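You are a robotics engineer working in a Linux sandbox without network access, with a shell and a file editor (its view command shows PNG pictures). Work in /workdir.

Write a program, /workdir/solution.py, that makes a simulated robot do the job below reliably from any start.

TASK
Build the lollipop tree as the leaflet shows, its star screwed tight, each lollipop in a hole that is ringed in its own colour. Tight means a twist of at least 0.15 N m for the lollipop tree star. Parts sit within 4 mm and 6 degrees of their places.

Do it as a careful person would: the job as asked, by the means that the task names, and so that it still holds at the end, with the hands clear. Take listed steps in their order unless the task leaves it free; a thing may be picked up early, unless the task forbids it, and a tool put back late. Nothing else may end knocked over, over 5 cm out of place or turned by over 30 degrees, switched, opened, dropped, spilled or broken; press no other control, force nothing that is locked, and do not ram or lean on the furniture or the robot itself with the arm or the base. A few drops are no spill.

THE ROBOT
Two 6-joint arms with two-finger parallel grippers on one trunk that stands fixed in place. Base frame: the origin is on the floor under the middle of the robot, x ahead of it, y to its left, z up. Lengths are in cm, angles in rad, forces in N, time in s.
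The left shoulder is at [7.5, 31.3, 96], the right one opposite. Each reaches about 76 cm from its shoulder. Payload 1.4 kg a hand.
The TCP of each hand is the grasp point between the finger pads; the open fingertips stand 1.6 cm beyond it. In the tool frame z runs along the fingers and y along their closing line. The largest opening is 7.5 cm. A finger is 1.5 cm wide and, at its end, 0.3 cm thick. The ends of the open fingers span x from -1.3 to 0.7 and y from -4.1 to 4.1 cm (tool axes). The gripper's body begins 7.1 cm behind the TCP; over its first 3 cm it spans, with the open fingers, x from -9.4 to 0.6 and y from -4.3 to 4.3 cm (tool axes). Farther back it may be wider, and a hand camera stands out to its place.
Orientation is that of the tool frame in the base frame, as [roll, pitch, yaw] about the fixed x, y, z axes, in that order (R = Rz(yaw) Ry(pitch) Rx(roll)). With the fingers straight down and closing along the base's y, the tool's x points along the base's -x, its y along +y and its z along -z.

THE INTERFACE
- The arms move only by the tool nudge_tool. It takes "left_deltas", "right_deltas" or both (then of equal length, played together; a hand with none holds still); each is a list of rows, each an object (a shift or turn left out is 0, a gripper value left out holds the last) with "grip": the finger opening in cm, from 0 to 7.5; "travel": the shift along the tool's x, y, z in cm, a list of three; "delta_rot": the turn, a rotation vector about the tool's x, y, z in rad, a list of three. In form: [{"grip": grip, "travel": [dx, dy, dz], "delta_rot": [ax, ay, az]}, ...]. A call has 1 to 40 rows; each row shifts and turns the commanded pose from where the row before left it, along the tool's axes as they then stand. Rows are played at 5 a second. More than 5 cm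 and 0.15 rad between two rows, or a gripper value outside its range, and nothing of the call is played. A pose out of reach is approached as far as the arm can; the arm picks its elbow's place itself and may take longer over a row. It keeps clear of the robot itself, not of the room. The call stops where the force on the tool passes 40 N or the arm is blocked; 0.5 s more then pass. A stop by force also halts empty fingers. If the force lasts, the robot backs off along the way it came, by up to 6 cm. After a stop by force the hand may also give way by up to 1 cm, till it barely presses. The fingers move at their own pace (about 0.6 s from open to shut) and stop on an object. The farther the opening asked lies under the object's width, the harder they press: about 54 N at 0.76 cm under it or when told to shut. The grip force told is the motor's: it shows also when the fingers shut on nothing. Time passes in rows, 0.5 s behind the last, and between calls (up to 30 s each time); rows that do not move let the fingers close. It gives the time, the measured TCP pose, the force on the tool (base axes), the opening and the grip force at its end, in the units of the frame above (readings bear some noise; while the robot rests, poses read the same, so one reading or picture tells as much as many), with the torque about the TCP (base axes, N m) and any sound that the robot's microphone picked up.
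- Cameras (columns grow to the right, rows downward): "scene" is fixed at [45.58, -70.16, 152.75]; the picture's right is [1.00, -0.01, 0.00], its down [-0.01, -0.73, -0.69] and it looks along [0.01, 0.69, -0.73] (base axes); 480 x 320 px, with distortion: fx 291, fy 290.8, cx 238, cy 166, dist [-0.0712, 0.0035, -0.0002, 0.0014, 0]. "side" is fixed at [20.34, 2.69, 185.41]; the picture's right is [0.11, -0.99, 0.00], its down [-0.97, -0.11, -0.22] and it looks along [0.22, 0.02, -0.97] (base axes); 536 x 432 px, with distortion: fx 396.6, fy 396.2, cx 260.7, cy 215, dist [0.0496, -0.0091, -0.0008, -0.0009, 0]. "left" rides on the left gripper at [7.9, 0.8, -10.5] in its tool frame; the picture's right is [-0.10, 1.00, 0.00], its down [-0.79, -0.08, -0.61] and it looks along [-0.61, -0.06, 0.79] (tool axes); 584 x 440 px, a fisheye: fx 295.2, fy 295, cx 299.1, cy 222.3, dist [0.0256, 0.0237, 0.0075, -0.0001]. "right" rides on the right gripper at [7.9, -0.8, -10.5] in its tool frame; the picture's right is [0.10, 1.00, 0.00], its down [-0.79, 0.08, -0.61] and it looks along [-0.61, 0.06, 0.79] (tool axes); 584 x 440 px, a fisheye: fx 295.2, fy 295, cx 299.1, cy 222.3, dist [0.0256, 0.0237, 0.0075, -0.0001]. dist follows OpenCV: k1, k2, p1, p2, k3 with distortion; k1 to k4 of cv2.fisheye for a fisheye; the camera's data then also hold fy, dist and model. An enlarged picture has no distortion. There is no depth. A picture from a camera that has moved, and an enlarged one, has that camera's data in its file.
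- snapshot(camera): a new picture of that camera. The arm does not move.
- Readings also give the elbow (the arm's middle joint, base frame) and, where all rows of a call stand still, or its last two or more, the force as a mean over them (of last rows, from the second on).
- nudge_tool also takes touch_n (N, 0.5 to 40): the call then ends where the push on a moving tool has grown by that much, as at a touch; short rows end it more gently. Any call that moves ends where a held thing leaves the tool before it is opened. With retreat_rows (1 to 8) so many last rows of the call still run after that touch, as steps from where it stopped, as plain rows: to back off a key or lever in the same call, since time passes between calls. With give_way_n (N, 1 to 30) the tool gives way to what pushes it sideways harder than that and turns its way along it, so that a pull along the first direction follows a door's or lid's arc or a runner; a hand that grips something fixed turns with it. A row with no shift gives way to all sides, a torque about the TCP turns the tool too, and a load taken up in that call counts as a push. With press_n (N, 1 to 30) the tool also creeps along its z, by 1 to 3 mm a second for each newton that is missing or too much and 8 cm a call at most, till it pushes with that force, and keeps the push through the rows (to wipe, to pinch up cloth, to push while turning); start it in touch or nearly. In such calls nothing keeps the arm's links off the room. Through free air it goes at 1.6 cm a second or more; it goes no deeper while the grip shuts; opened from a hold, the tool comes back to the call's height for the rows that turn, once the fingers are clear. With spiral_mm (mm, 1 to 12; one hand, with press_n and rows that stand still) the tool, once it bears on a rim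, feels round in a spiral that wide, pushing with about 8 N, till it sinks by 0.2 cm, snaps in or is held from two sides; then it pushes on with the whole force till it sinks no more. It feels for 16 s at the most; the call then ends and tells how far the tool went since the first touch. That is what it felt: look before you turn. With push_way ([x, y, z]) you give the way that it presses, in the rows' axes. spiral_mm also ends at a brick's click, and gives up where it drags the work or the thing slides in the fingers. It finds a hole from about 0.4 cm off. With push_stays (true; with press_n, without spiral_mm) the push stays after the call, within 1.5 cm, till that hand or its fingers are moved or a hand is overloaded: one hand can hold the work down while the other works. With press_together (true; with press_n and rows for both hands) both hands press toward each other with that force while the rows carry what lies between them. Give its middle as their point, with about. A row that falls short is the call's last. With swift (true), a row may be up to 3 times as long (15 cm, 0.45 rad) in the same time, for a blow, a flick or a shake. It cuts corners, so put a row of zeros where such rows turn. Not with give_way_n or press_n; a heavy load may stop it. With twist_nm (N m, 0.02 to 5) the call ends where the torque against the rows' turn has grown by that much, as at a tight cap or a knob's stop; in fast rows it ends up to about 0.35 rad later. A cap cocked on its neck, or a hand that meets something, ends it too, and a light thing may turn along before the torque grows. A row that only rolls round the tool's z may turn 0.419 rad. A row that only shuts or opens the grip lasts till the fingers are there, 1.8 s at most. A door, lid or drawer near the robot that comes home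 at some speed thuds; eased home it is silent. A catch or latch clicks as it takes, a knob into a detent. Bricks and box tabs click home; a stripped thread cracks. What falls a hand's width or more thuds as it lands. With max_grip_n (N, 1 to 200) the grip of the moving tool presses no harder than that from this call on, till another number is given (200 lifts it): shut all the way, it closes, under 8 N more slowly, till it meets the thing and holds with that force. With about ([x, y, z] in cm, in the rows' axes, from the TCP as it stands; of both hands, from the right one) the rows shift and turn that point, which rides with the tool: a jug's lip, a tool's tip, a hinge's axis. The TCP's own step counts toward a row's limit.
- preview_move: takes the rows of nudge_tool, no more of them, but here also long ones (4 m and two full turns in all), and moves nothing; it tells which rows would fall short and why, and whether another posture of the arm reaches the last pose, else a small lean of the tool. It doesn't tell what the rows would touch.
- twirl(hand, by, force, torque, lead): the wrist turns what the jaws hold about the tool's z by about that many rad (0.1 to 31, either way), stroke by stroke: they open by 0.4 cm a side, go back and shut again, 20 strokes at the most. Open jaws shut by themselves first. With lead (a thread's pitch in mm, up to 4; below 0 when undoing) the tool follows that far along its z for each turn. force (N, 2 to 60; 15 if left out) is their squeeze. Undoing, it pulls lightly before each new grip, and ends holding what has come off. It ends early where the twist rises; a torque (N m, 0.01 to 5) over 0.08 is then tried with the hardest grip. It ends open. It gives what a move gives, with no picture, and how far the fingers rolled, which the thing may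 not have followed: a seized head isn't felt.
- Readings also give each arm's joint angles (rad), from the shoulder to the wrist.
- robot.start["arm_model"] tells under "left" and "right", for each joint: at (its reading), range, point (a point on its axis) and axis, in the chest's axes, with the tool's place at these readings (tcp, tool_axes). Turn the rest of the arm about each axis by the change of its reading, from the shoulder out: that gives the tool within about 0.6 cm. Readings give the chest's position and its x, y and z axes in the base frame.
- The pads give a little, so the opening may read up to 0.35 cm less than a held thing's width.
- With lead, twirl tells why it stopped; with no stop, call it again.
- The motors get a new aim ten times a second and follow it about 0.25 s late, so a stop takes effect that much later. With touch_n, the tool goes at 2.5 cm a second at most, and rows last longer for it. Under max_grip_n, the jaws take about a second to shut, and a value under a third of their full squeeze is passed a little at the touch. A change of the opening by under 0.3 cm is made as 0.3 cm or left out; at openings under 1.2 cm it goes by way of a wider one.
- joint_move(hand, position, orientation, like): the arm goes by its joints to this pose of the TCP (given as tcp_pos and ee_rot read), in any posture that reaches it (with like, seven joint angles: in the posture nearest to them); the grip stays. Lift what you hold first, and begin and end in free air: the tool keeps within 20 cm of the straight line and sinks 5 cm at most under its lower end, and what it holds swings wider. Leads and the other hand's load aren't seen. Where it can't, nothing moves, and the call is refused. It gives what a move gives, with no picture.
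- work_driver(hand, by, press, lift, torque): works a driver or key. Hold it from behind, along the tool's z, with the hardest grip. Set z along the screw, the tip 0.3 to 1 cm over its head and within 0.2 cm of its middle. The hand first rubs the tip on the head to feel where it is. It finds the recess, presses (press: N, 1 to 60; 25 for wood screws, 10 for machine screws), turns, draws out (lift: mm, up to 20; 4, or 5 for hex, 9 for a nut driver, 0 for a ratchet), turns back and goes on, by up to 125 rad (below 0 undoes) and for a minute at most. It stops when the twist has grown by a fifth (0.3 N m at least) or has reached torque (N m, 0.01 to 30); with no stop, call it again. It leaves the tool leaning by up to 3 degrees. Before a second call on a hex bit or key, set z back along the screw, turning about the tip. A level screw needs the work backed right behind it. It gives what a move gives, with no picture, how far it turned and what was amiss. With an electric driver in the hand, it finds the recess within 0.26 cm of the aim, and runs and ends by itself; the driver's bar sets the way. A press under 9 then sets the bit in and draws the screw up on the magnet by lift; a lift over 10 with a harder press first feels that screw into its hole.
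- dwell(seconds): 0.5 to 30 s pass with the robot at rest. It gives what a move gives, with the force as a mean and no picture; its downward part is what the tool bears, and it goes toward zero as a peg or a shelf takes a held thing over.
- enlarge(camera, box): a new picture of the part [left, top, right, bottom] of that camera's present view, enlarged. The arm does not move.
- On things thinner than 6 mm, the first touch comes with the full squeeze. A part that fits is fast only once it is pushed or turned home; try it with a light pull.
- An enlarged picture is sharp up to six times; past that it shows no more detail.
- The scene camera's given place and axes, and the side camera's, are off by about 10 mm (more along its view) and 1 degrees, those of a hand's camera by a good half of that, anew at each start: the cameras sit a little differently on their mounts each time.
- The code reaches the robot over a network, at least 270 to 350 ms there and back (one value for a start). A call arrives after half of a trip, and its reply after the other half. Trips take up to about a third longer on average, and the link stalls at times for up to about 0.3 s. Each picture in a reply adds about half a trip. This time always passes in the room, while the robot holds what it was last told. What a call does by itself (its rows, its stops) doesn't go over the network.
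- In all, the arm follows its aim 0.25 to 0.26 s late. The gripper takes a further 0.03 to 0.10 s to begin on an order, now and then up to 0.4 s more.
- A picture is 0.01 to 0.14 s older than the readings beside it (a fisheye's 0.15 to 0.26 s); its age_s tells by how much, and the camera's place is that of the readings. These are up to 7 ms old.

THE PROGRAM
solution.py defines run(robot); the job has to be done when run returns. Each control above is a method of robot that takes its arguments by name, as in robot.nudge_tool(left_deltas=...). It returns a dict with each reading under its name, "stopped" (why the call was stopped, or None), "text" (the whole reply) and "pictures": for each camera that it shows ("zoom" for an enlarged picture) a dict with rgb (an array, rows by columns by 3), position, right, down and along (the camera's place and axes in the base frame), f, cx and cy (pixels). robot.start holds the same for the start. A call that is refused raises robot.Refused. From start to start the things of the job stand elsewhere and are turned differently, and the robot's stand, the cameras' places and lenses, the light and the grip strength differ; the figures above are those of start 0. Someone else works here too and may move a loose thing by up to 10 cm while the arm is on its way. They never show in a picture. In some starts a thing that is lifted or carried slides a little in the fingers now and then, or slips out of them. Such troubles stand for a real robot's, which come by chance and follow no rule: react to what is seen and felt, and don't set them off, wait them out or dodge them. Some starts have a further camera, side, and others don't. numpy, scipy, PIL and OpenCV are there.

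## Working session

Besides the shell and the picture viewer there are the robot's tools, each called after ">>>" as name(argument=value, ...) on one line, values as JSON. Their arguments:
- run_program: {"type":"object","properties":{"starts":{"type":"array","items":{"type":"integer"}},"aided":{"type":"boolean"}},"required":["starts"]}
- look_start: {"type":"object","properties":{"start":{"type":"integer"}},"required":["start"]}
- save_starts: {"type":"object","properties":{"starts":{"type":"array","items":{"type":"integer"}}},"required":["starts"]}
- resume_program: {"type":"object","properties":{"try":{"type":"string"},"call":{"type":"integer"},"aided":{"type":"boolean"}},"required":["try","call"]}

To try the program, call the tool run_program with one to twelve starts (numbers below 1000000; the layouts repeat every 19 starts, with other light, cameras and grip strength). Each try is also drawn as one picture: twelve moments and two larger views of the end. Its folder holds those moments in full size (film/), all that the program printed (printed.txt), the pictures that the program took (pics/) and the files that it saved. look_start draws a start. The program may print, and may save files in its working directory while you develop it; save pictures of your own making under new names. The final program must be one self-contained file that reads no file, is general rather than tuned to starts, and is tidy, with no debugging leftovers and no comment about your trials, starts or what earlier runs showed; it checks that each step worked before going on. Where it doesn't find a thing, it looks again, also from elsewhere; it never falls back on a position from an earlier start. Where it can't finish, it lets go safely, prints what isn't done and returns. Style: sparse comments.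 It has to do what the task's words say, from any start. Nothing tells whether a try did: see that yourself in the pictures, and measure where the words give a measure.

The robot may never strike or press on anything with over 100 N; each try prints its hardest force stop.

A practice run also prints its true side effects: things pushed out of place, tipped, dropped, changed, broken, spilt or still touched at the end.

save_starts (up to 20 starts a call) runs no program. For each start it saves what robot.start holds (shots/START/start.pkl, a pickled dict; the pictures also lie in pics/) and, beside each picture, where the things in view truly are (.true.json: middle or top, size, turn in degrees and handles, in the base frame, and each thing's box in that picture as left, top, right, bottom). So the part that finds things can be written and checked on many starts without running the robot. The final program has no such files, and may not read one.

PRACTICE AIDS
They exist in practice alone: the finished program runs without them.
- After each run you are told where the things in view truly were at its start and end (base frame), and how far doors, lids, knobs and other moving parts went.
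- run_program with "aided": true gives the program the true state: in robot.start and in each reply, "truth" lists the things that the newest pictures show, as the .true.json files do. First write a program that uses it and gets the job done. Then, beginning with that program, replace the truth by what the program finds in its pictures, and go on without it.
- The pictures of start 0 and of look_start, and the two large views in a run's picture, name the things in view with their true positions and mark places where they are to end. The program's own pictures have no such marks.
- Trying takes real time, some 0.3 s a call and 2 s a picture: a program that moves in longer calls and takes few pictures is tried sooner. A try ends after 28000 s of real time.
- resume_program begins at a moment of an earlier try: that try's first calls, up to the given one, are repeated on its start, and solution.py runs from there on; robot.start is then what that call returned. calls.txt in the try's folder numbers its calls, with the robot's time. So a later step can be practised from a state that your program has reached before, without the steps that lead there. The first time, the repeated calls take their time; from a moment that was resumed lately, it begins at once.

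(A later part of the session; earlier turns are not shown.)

```bash
cd /workdir && cat dev/p6.py dev/p7.py
```

```text
# ---------------------------------------------------------------- choosing grasps

BACK = 6.0
NEVER = 1e3
REGRASP = 16
NOTCHES = 48


class Grasp:
    """A tool pose in a part's frame that closes on the part's axis at a height, slanted from that axis.

    bother counts against taking the part this way and finish against setting it in place this way."""

    def __init__(self, zone, width, height, slant, depth, roll=0, across=-0.3, skew=0, bother=0.0, finish=NEVER):
        self.zone, self.width, self.bother, self.finish = zone, width, bother, finish
        self.point = np.array([across, 0, depth])
        self.G = pose(height * Z) @ turn(Z, np.radians(roll)) @ turn(X, np.radians(skew)) @ turn(Y, PI - np.radians(slant)) @ pose(-self.point)

    def follows(self, grasp):
        return self.zone != grasp.zone or self.zone == 'side'


def blind(G):
    """Whether a lollipop's ball hides its stick from the camera of a hand that holds the ball in pose G."""
    return angle(-axis(inv(G)), at(inv(G)) - [7.9, 0, -10.5]) < 0.4 and norm(at(G)) < 2


def grasps_of(kind):
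    steep = [s * sign for s in range(45, 136, 15) for sign in (1, -1)]
    if kind == 'lollipop':
        upright = itertools.product(range(-10, 41, 10), (-40, -30, -15, 15, 30, 40), [0.9])
        lying = itertools.product((60, 80, 100), (-30, 30), [0.85])
        for slant, skew, depth in [*itertools.product(range(-120, 121, 10), [0], (0.5, 0.85)), *upright, *lying]:
            finish = ((slant - 10) / 23) ** 2 + (skew / 50) ** 2 + (slant < 0) if -10 <= slant <= 50 else NEVER
            grasp = Grasp('ball', 2.62, 0, slant, depth, across=-0.2, skew=skew, bother=depth, finish=finish)
            grasp.bother += 8 * blind(grasp.G)
            yield grasp
        for height, slant, (depth, risk) in itertools.product((2.8, 3.4, 4.2, 5.2, 6.2), steep, ((0.6, 0.2), (0.95, 0.9), (1.2, 3))):
            yield Grasp('stick', 2 * STICK, -height, slant, depth, bother=risk + 0.2 * abs(height - 4.2) + abs(abs(slant) - 90) / 60)
    if kind == 'trunk':
        for slant in range(-100, 101, 10):
            yield Grasp('shaft', SQUARE, 9.4, slant, 0.3, finish=((slant - 35) / 30) ** 2 if 0 <= slant <= 70 else NEVER)
        for height, slant, roll, depth in itertools.product((2.5, 4), steep, range(0, 90, 15), (0.3, 0.7)):
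            yield Grasp('body', 3.0, height, slant, depth, roll, bother=depth + 0.2 * abs(height - 4) + abs(abs(slant) - 90) / 60)
    if kind == 'tier':
        for slant, roll in itertools.product(range(0, 51, 10), range(0, 90, 10)):
            yield Grasp('hub', 3.3, DISC + 0.1 + 0.5 * np.sin(np.radians(slant)), slant, 1.6, roll, 0.1, finish=((slant - 10) / 20) ** 2)
    if kind == 'bead':
        for slant, height in itertools.product(range(-170, 181, 10), (0.9, 1.3, 1.7)):
            yield Grasp('side', 2.8, height, slant, 0.7, bother=abs(height - 1.5), finish=((slant - 20) / 30) ** 2 if 0 <= slant <= 70 else NEVER)
    if kind == 'star':
        for slant in range(-100, 101, 10):
            yield Grasp('plate', 1.12, 3.9 + 0.2 * (10 < slant < 80), slant, 0.7, finish=((slant - 50) / 50) ** 2 if 0 <= slant <= 90 else NEVER)
        for slant, roll, depth in itertools.product(steep, range(0, 180, 15), (0.5, 0.9)):
            yield Grasp('hub', 2.65, 0.75, slant, depth, roll, 0, bother=depth + abs(abs(slant) - 90) / 60,
                        finish=1 + (slant / 90) ** 2 if 50 < slant < 100 else NEVER)


def suits(grasp, kind):
    """Whether the hand gets there without meeting the rest of the part."""
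    shut, coming = spheres(grasp.G, hand(grasp.width + 0.16)), spheres(grasp.G @ pose(-np.arange(0.5, BACK)[:, None] * Z), hand(grasp.width + 0.6))
    return min(gaps(shut, SOLIDS[kind]).min(), gaps(coming, SOLIDS[kind]).min()) > -0.02


GRASPS = {kind: [g for g in grasps_of(kind) if suits(g, kind)] for kind in SHAPES}
SYMMETRY = {'lollipop': 24, 'trunk': 4, 'tier': 4, 'bead': 24, 'star': 2}
ENTRY = {'lollipop': -TIP, 'trunk': -PEG, 'tier': 0, 'bead': 0, 'star': 0}
SUNK = {'lollipop': 1.5, 'trunk': PEG, 'tier': SHAFT - BODY, 'bead': ROD - BODY - HUB, 'star': 0}
RISE = {'lollipop': 3.0, 'trunk': 3.0, 'tier': 8.0, 'bead': 4.8, 'star': 2.2}


def spins(count):
    return turn(Z, np.arange(count) * 2 * PI / count)


def pinch(gap):
    """The cost of a narrow gap."""
    return np.where(gap > -0.1, 5 * np.exp(-np.maximum(gap, -0.1) / 0.25) + 0.5 * np.exp(-np.abs(gap)), NEVER)


def strain(q):
    """The cost of a posture near the joints' limits or the stretched arm."""
    room = leeway(q)
    return np.where(room > 0.03, 2 * np.exp(-np.abs(room) / 0.08) + 2 * np.exp(-(np.nan_to_num(q[..., 2]) - LOW[2]).clip(0) / 0.15), NEVER)


def sweeps(cost):
    """From costs for each notch of a full turn, how many notches the hand can go on clockwise from each."""
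    return np.cumprod([np.roll(cost < 2.5, k, -2) for k in range(32)], 0).sum(0) - 1


def padded(balls):
    return balls * [1, 1, 1, 1.25] + [0, 0, 0, 0.12]


def crowding(arm, hold, width, G, widths):
    """The cost of a second hand taking a part at each of G while the first has it in a hold."""
    first = padded(np.vstack([spheres(hold @ pose(-back * Z), arm.gripper(width + 1.2)) for back in (0, 2.5, 5)]))
    gap = np.zeros(len(G))
    for width in set(widths):
        second = spheres(G[widths == width] @ pose(-np.array([0, 3])[:, None, None] * Z), padded(arm.gripper(width + 1.6)))
        gap[widths == width] = gaps(second, [], first).min((0, 2))
    return pinch(gap / 2 - 0.1)


class Planner(Table):
    passing = {}

    def awkwardness(self, kind):
        """For each grasp, how hard it is to hand the part on from it."""
        if kind not in self.passing:
            grasps, costs = GRASPS[kind], []
            for grasp in grasps:
                others = [g for g in grasps if g.follows(grasp)]
                others = self.random.choice([g for g in others if g.finish < 2] or others or grasps, 60)
                G = self.random.choice(spins(SYMMETRY[kind]), 60) @ np.array([g.G for g in others])
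                costs.append(np.sort(crowding(self.arms[0], grasp.G, grasp.width, G, np.array([g.width for g in others])))[1])
            self.passing[kind] = 3 + 2 * np.array(costs)
        return self.passing[kind]

    def trial(self, arm, T, stages, skip, give=0.0):
        """The cost of tool poses, each tried in stages: a shift in the room, a step back and an opening.

        give is how far the hand may count on being pushed aside at the end of its way."""
        paths = [arm.ik(pose(shift) @ T @ pose(-back * Z)) for shift, back, _ in stages]
        cost = np.max([strain(q) for q in paths], 0)
        gap = np.full(cost.shape, FAR)
        for q, (shift, back, width) in zip(paths, stages):
            alive = (cost < NEVER) & (gap > -0.1)
            more = give * max(1 - (back + norm(shift)) / 2, 0)
            gap[alive] = np.minimum(gap[alive], self.clearance(arm, q[alive], width, skip, None, alone=True) + more)
        return cost + pinch(gap)

    def blindness(self, eyes, points, thing, others=None):
        """From 0 to 1, how nearly other things or spheres hide one of a thing's points from each of the eyes."""
        lines = points[..., None, :] + (eyes[:, None, None] - points[..., None, :]) * np.linspace(0.1, 0.85, 18)[:, None]
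        free = gaps(np.pad(lines, [(0, 0)] * 3 + [(0, 1)]), self.solids([thing]), others).min((1, 2))
        return np.clip(1 - free / 0.7, 0, 1) ** 2

    def settings(self, arm, thing, holds, width, places):
        """Tool poses that set the thing in each place, for each hold and each way round, and their costs."""
        T = np.asarray(places)[:, None, None] @ spins(4 if SYMMETRY[thing.kind] == 4 else NOTCHES)[:, None] @ np.asarray(holds)
        rise, loose = RISE[thing.kind], width + 0.8
        stages = [(0 * Z, back, loose) for back in (0, 1.5, 3, 5)] + [(z * Z, 0, width) for z in (rise / 2, rise)]
        cost = self.trial(arm, T, stages, [thing])
        alive = cost < NEVER
        slim, hover = thing.kind == 'lollipop', (SUNK[thing.kind] + 0.9) * Z
        shown = carry((T @ inv(np.asarray(holds)))[alive], hover + (ENTRY[thing.kind] + np.array([[0], [3]][:1 + slim])) * Z)
        cost[alive] += (3 + 7 * slim) * self.blindness(at(T[alive] @ arm.eye) + hover, shown, thing)
        if thing.kind == 'star':
            cost += 4 * (1 - sweeps(cost).clip(0, 18) / 18)
        return T, cost

    def outlook(self, thing, places):
        """For each arm and grasp, the cost of getting the thing into a place from there."""
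        grasps = GRASPS[thing.kind]
        last = [k for k, g in enumerate(grasps) if g.finish < NEVER]
        costs = {arm: np.full(len(grasps), NEVER) for arm in self.arms}
        for arm in self.arms:
            for width in {grasps[k].width for k in last}:
                alike = [k for k in last if grasps[k].width == width]
                cost = self.settings(arm, thing, [grasps[k].G for k in alike], width, places)[1]
                costs[arm][alike] = 1.5 * cost.min((0, 1)) + [grasps[k].finish for k in alike]
        passing = np.array([[g.bother if g.follows(held) else NEVER for g in grasps] for held in grasps]) + self.awkwardness(thing.kind)[:, None]
        for arm in self.arms * 2:
            costs[arm] = np.minimum(costs[arm], (passing + costs[self.other(arm)]).min(1))
        return {arm: np.minimum(cost, min(c.min() for c in costs.values()) + REGRASP) for arm, cost in costs.items()}

    def best_pick(self, thing, outlook):
        """Cost, arm, grasp, its pose on the thing and the opening for the best way to pick the thing up."""
        grasps = GRASPS[thing.kind]
        G = spins(SYMMETRY[thing.kind])[:, None] @ np.array([g.G for g in grasps])
        T = thing.T @ G
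        widths = np.array([g.width for g in grasps])
        best, shown = (NEVER, None, None, None, None), thing.middle - np.array([0 * Z, 5 * Z][:1 + thing.placed])
        for (spare, give), arm, width in itertools.product(((1.6, 0), (0.8, 0), (0.8, 0.7)), self.arms, sorted(set(widths))):
            base = outlook[arm] + [g.bother for g in grasps] + pinch(np.array(spare / 2)) + 0.5 * (1 + axis(T)[..., 2]) + 22 * give
            for failed in thing.failures:
                base = base + 8 * np.exp(-(norm(T - failed).sum(-1) / 1.5) ** 2)
            chosen = np.argwhere((widths == width) & (base < best[0]) & (axis(T)[..., 2] < -0.1))
            stages = [(0 * Z, back, width + spare) for back in (0, 1, 2, 3.5)] + [(0 * Z, BACK, 5), (4 * Z, 0, width)]
            if len(chosen):
                tools = T[tuple(chosen.T)]
                cost = base[tuple(chosen.T)] + self.trial(arm, tools, stages, [thing], give)
                alive = cost < best[0]
                for back in 0, 4:
                    cost[alive] += 4 * self.blindness(at(tools[alive] @ pose(-back * Z) @ arm.eye), shown, thing)
                if thing.placed:
                    cost += strain(arm.ik(frame(at(thing.T), Z, axis(thing.T, 0)) @ G[tuple(chosen.T)]))
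                spin, k = chosen[np.argmin(cost)]
                if cost.min() < best[0]:
                    best = (cost.min(), arm, grasps[k], G[spin, k], width + spare)
        return best

    def best_meeting(self, giver, outlook, limit):
        """The giver's joint angles, and the taker's grasp with its pose on the thing, for handing the load over; or None."""
        thing, taker = giver.load, self.other(giver)
        grasps = GRASPS[thing.kind]
        G = spins(SYMMETRY[thing.kind])[:, None] @ np.array([g.G for g in grasps])
        cost = np.tile(outlook[taker] + [g.bother if g.follows(giver.grasp) else NEVER for g in grasps], (len(G), 1))
        alive = cost < min(cost.min() + 4, limit)
        cost[~alive] = NEVER
        cost[alive] += crowding(giver, giver.hold, giver.width, G[alive], np.array([g.width for g in grasps])[alive.nonzero()[1]])
        options = np.argwhere(cost < min(cost.min() + 2.5, NEVER))
        if cost.min() > limit:
            return None

        count = 30000
        spots = carry(self.mat, self.random.uniform([-8, -24, 7], [12, 24, 26], (count, 3)))
        tools = pose(spots, Rotation.from_quat(self.random.normal(size=(count, 4))).as_matrix())
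        q = giver.ik(tools)
        keep = np.flatnonzero((strain(q) < 1) & (axis(tools)[:, 2] < 0.3))[:1500]
        keep = keep[self.clearance(giver, q[keep], alone=True) > 2.5]
        pairs = np.repeat(keep, 60)
        spin, k = options[self.random.integers(len(options), size=len(pairs))].T
        T = tools[pairs] @ inv(giver.hold) @ G[spin, k]
        total = (cost[spin, k] + strain(q[pairs]) + strain(taker.ik(T)) + 0.08 * (spots[pairs, 2] - self.floor)
                 + 0.3 * np.abs(q[pairs] - giver.q).max(1) + 1.0 * (norm(spots[pairs, :2] - self.base[:2, 3]) < 13))
        LOG('   meeting', len(options), cost.min(), len(keep), (total < NEVER).sum(), total.min()) if OFF == '2' else 0  #D
        for n in np.argsort(total)[:min(400, (total < NEVER).sum())]:
            path = taker.ik(T[n] @ pose(-np.array([0, 3, BACK])[:, None] * Z))
            away = giver.ik(tools[pairs[n]] @ pose(-np.array([0, 5])[:, None] * Z))
            if strain(np.r_[path, away]).max() < 1.5 and self.clearance(giver, away, alone=True).min() > 2:
                if self.clearance(taker, path, 5, alone=True).min() > 2 and self.apart(giver, away, taker, path, grasps[k[n]].width + 1.6):
                    return q[pairs[n]], grasps[k[n]], G[spin[n], k[n]]
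        return None

    @staticmethod
    def apart(giver, away, taker, path, width):
        first, second = giver.body(away)[0].reshape(-1, 4), taker.body(path, width)[0].reshape(-1, 4)
        return gaps(padded(first), [], padded(second)).min() > 0


# ---------------------------------------------------------------- handling

SQUEEZE = {'lollipop': 200, 'trunk': 200, 'tier': 200, 'bead': 35, 'star': 35}
LEAN = {'lollipop': [1.43, 1.43, 1.2, 0.95], 'trunk': [PI / 2], 'tier': [0], 'bead': [0, PI], 'star': [0, 1.79]}


class Hands(Planner):
    def sight(self, arm, thing, more=np.zeros((0, 3)), margin=2.2):
        return self.look(arm, np.r_[carry(thing.T, FILLING[thing.kind][:, :3]), more], margin)

    def spot(self, arm, thing, views, doubt=1.0):
        """Corrects a thing's pose from a new picture, which joins the views; False if it isn't there."""
        views.append(self.sight(arm, thing))
        pivot, sway = pose(MIDDLE[thing.kind] * Z), 0.1 if thing.holder else 0 if thing.upright else 0.04
        spread = doubt * np.array([0.25, 0.25, 0.25, 0.06, 0.06, 0.1 if SYMMETRY[thing.kind] < 5 else 1e-3])
        spread[3:] = 1e-3 if thing.kind == 'lollipop' else spread[3:]
        rolls = [0, 0.5, -0.5] if thing.kind == 'trunk' and len(views) == 1 else [0]
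        T, quality = locate(views, thing, thing.T @ turn(Z, rolls), spread, pivot, sway)
        if quality < 0.4:
            views[:] = [self.sight(arm, thing)]
            shifts = carry(frame(0 * Z, thing.middle - at(views[0].T)), circle(7, 0.8))
            turned = thing.T @ turn(Z, np.arange(0.4, PI, 0.4)) if thing.kind == 'star' else []
            T, quality = locate(views, thing, [T, *pose(shifts) @ thing.T, *turned], spread, pivot, sway)
        LOG('   spot', thing.name, at(T) - at(thing.T), np.degrees(rotvec(T @ inv(thing.T))), 'q', quality); SHOT(views[-1], 'spot', (thing.pieces, T))  #D
        seen = quality > 0.35 and angle(axis(T), axis(thing.T)) < 0.45
        if seen:
            thing.T = T
        return seen

    def check_hold(self, arm, view=None, more=()):
        """Measures with either camera how the load sits in the hand; False if that stays in doubt."""
        thing = arm.load
        view = view or self.sight(arm, thing)
        expected, pivot = thing.T, arm.hold @ pose(arm.grasp.point)
        spread = np.array([0.2, 0.1, 0.2, 0.08, 0.15, 0.08]) * (1 if view.arm is arm else [1.5, 3, 1.5, 1, 1, 1])
        spread[3:] = 1e-3 if arm.grasp.zone == 'ball' else spread[3:]
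        T, quality = locate([view], thing, [expected], spread, pivot, 0.15, more)
        if quality <= 0.4:
            wide = self.sight(view.arm, thing, margin=5.5)
            swings = [0] if arm.grasp.zone == 'ball' else np.arange(-5, 6) * 0.22
            slid = pose(0.8 * np.array([Z, -Z, axis(T), -axis(T)])) @ expected
            other, better = locate([wide], thing, [*expected @ pivot @ turn(Y, swings) @ inv(pivot), *slid], spread, pivot, 0.6, more)
            if better > max(quality + 0.05, 0.45):
                T, quality, view = other, better, wide
        LOG('   hold', thing.name, view.arm.name, at(inv(arm.T) @ T), axis(inv(arm.T) @ T), 'moved', at(inv(arm.T) @ T) - at(inv(arm.hold)), np.degrees(angle(axis(T), axis(expected))), 'q', quality); SHOT(view, 'hold', (thing.pieces, T))  #D
        if quality > 0.22:
            thing.T, arm.hold = T, inv(T) @ arm.T
        elif more:
            raise Lost(thing)
        return quality > 0.4

    def examine(self, arm, view):
        """Checks the hold with the help of the other camera, which looks from the side."""
        thing, other = arm.load, self.other(arm)
        q = self.lookouts(other, thing.middle, 22, 48)
        if len(q):
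            eyes = at(other.fk(q) @ other.eye)
            across = unit(np.cross(axis(thing.T), thing.middle - at(view.T)))
            hidden = self.blindness(eyes, carry(thing.T, FILLING[thing.kind][-5::2, :3]), thing, arm.body(arm.q)[0])
            cost = 4 * hidden - 2 * np.abs(unit(eyes - thing.middle) @ across) + 0.03 * norm(eyes - thing.middle) + 0.15 * np.abs(q - other.q).max(1)
            if self.reach(other, q[cost.argmin()], 7.5, polite=False):
                side = self.sight(other, thing, margin=4)
                self.park(other)
                SHOT(side, 'side', (thing.pieces, thing.T))  #D
                return self.check_hold(arm, view, [side])
        return False

    def take(self, arm, thing, grasp, G, opening, views):
        """Closes the hand, which stands back from the grasp, on the thing."""
        near = G @ pose(-2.5 * Z)
        roomy = self.clearance(arm, arm.ik(thing.T @ near), 4, [thing]) > 0.4
        arm.slide(arm.bias @ thing.T @ near, 6, width=max(opening, 4 * roomy))
        if not self.spot(arm, thing, views, 0.5) and not thing.holder:
            arm.back_off(BACK - 2.5)
            return False
        bias = arm.settle(thing.T @ near, grasp.point, 0.15, 3)
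        arm.grip(opening)
        arm.slide(bias @ thing.T @ G, 3)
        arm.settle(thing.T @ G, grasp.point, 0.12, 2)
        LOG('   take', arm.name, grasp.zone, 'off', at(inv(thing.T @ G) @ arm.T), np.degrees(rotvec(inv(thing.T @ G) @ arm.T)))  #D
        return self.close(arm, thing, grasp, G, opening)

    def close(self, arm, thing, grasp, G, opening):
        hold = G @ pose(at(inv(thing.T @ G) @ arm.T) * [1, 0, 1])
        width = arm.grip(0, SQUEEZE[thing.kind])
        LOG('   width', width, grasp.width, arm.robot.last[arm.name + '_finger_force'])  #D
        if not max(grasp.width - 0.45, EMPTY) < width < grasp.width + 0.35:
            arm.grip(max(opening, width + 0.4))
            arm.back_off(BACK)
            return False
        if thing.holder:
            thing.holder.load = None
        thing.holder, arm.load, arm.grasp, arm.hold, arm.held_width = arm, thing, grasp, hold, width
        return True

    def let_go(self, arm, spare, back=5.0):
        if arm.load:
            arm.load.holder, arm.load = None, None
        arm.grip(max(arm.width + spare, 1.3))
        arm.back_off(back)

    def lift(self, arm):
        """Raises the load; a stick that binds in its hole is eased out, or else let go."""
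        start, aim = at(arm.T), at(arm.fk(arm.aim))
        for _ in range(3):
            arm.shift_to(aim + 4 * Z)
            if at(arm.bias)[2] < 1.6:
                return True
            astray = unit((at(arm.T) - start) * [1, 1, 0])
            for sway in 0 * Z, -astray, *carry(frame(0 * Z, Z, astray), circle(3, 0.7)):
                arm.shift_to(aim + sway + 2.6 * Z)
                LOG('   bound', at(arm.T) - start, at(arm.bias), arm.force)  #D
                if at(arm.bias)[2] < 1.1:
                    break
        arm.shift_to(aim + (at(arm.T) - start) * Z)
        self.let_go(arm, 1.2)
        return False

    def pick(self, thing, outlook):
        """Takes a thing and lifts it, unless it stands on the tree."""
        for arm in self.arms:
            if arm.load:
                self.set_aside(arm)
        for _ in range(4):
            cost, arm, grasp, G, opening = self.best_pick(thing, outlook)
            if cost >= NEVER:
                raise Trouble(f'the {thing.name} is out of reach')
            LOG('pick', thing.name, cost, arm.name, grasp.zone, at(thing.T), 'axis in tool', axis(inv(G)), opening, arm.robot.clock)  #D
            self.park(self.other(arm))
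            planned, views = thing.T @ G, []
            if not self.reach(arm, arm.ik(planned @ pose(-BACK * Z)), 5.0):
                thing.failures.append(planned)
                continue
            if not self.spot(arm, thing, views):
                thing.failures.append(planned)
                if thing.placed:
                    continue
                raise Lost(thing)
            if not differ(planned, thing.T @ G, 0.5, 0.1):
                thing.failures.append(planned)
                if self.take(arm, thing, grasp, G, opening, views) and (thing.placed or self.lift(arm)):
                    if not thing.placed:
                        self.check_hold(arm)
                    return
        raise Trouble(f'the {thing.name} was missed')

    def hand_over(self, giver, q, grasp, G):
        thing, taker = giver.load, self.other(giver)
        LOG('hand over', thing.name, 'to', taker.name, grasp.zone, 'axis in tool', axis(inv(G)), at(giver.fk(q)), giver.robot.clock)  #D
        self.park(taker)
        self.go(giver, q)
        own = self.sight(giver, thing)
        self.check_hold(giver, own)
        planned = thing.T @ G
        if not self.reach(taker, taker.ik(planned @ pose(-BACK * Z)), 5.0, polite=False):
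            return False
        views = [self.sight(taker, thing)]
        self.check_hold(giver, views[0], [own])
        if differ(planned, thing.T @ G, 1.3, 0.2) or not self.take(taker, thing, grasp, G, grasp.width + 1.6, views):
            return False
        self.let_go(giver, 1.2)
        self.check_hold(taker, more=[self.sight(giver, thing)])
        self.park(giver)
        return True

    def set_aside(self, arm, outlook=None):
        """Lays the load on a free part of the mat, if an outlook is given where it is best taken up again."""
        thing, count = arm.load, 8000
        corner, filling = np.r_[self.mat_size - 4.5, 0], FILLING[thing.kind]
        rolls = self.random.choice(spins(SYMMETRY[thing.kind]), count)
        P = turn(Z, self.random.uniform(-PI, PI, count)) @ turn(X, self.random.choice(LEAN[thing.kind], count)) @ rolls
        lowest = (carry(P, filling[:, :3])[..., 2] - filling[:, 3]).min(1)
        P = self.mat @ pose(self.random.uniform(-corner, corner, (count, 3)) + (0.15 - lowest)[:, None] * Z) @ P
        P = P[(strain(arm.ik(P @ arm.hold)) < 2) & (axis(P @ arm.hold)[:, 2] < -0.2)]
        balls = spheres(P, filling)
        room = np.minimum(gaps(balls, [s for s in self.solids() if s not in self.fixtures[:2]]).min(1),
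                          (self.mat_size - np.abs(carry(inv(self.mat), balls[..., :3])[..., :2])).min((1, 2)) - 1)
        stages = [(0 * Z, back, arm.width + 1) for back in (0, 2.5, 5)] + [(4 * Z, 0, arm.width)]
        fall = (at(P)[:, 2] - self.floor - 1.6).clip(0) * (thing.kind == 'lollipop')
        cost = self.trial(arm, P @ arm.hold, stages, [thing], 0.3) + pinch(room / 3) + 0.02 * norm(at(P) - at(thing.T)) + 4 * fall
        best = np.argsort(cost)[:min(8, (cost < NEVER).sum())]
        for k in best if outlook else ():
            cost[k] += min(self.best_pick(Thing(thing.kind, P[k]), outlook)[0], 50)
        self.park(self.other(arm))
        for k in sorted(best, key=cost.__getitem__):
            LOG('set aside', thing.name, at(P[k]), axis(P[k]), cost[k])  #D
            if self.reach(arm, arm.ik(pose(4 * Z) @ P[k] @ arm.hold)):
                arm.slide(arm.bias @ P[k] @ arm.hold, 3)
                thing.failures = []
                self.let_go(arm, 1.0)
                if fall[k] > 0.5:
                    raise Lost(thing)
                return
        raise Trouble(f'there is no room for the {thing.name}')

    def best_setting(self, arm, place):
        """Cost and tool pose for setting the load in its place as it is held."""
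        T, cost = (a[0, :, 0] for a in self.settings(arm, arm.load, [arm.hold], arm.width, [place]))
        cost = cost + 0.1 * np.nan_to_num(np.abs(arm.ik(T) - arm.q).max(-1))
        return cost.min() + 20 * (arm.load.kind == 'lollipop' and blind(arm.hold)), T[np.argmin(cost)]

    def bring(self, thing, place, outlook):
        """Gets the thing into a hand that can set it in its place; gives the tool's pose there."""
        least, misses = min(cost.min() for cost in outlook.values()), 0
        for step in range(9):
            if not thing.holder:
                self.pick(thing, outlook)
            arm = thing.holder
            cost, T = self.best_setting(arm, place)
            LOG('setting', cost, arm.grasp.finish, 'least', least)  #D
            if 1.5 * cost + arm.grasp.finish < least + 7 + 2 * (step - misses):
                return T
            meeting = self.best_meeting(arm, outlook, least + REGRASP)
            if not meeting:
                self.set_aside(arm, outlook)
            elif not self.hand_over(arm, *meeting):
                LOG('TROUBLE hand-over missed')  #D
                misses += 1
                if misses == 3:
                    raise Lost(thing)
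        raise Trouble(f'the {thing.name} cannot be turned the right way')
```

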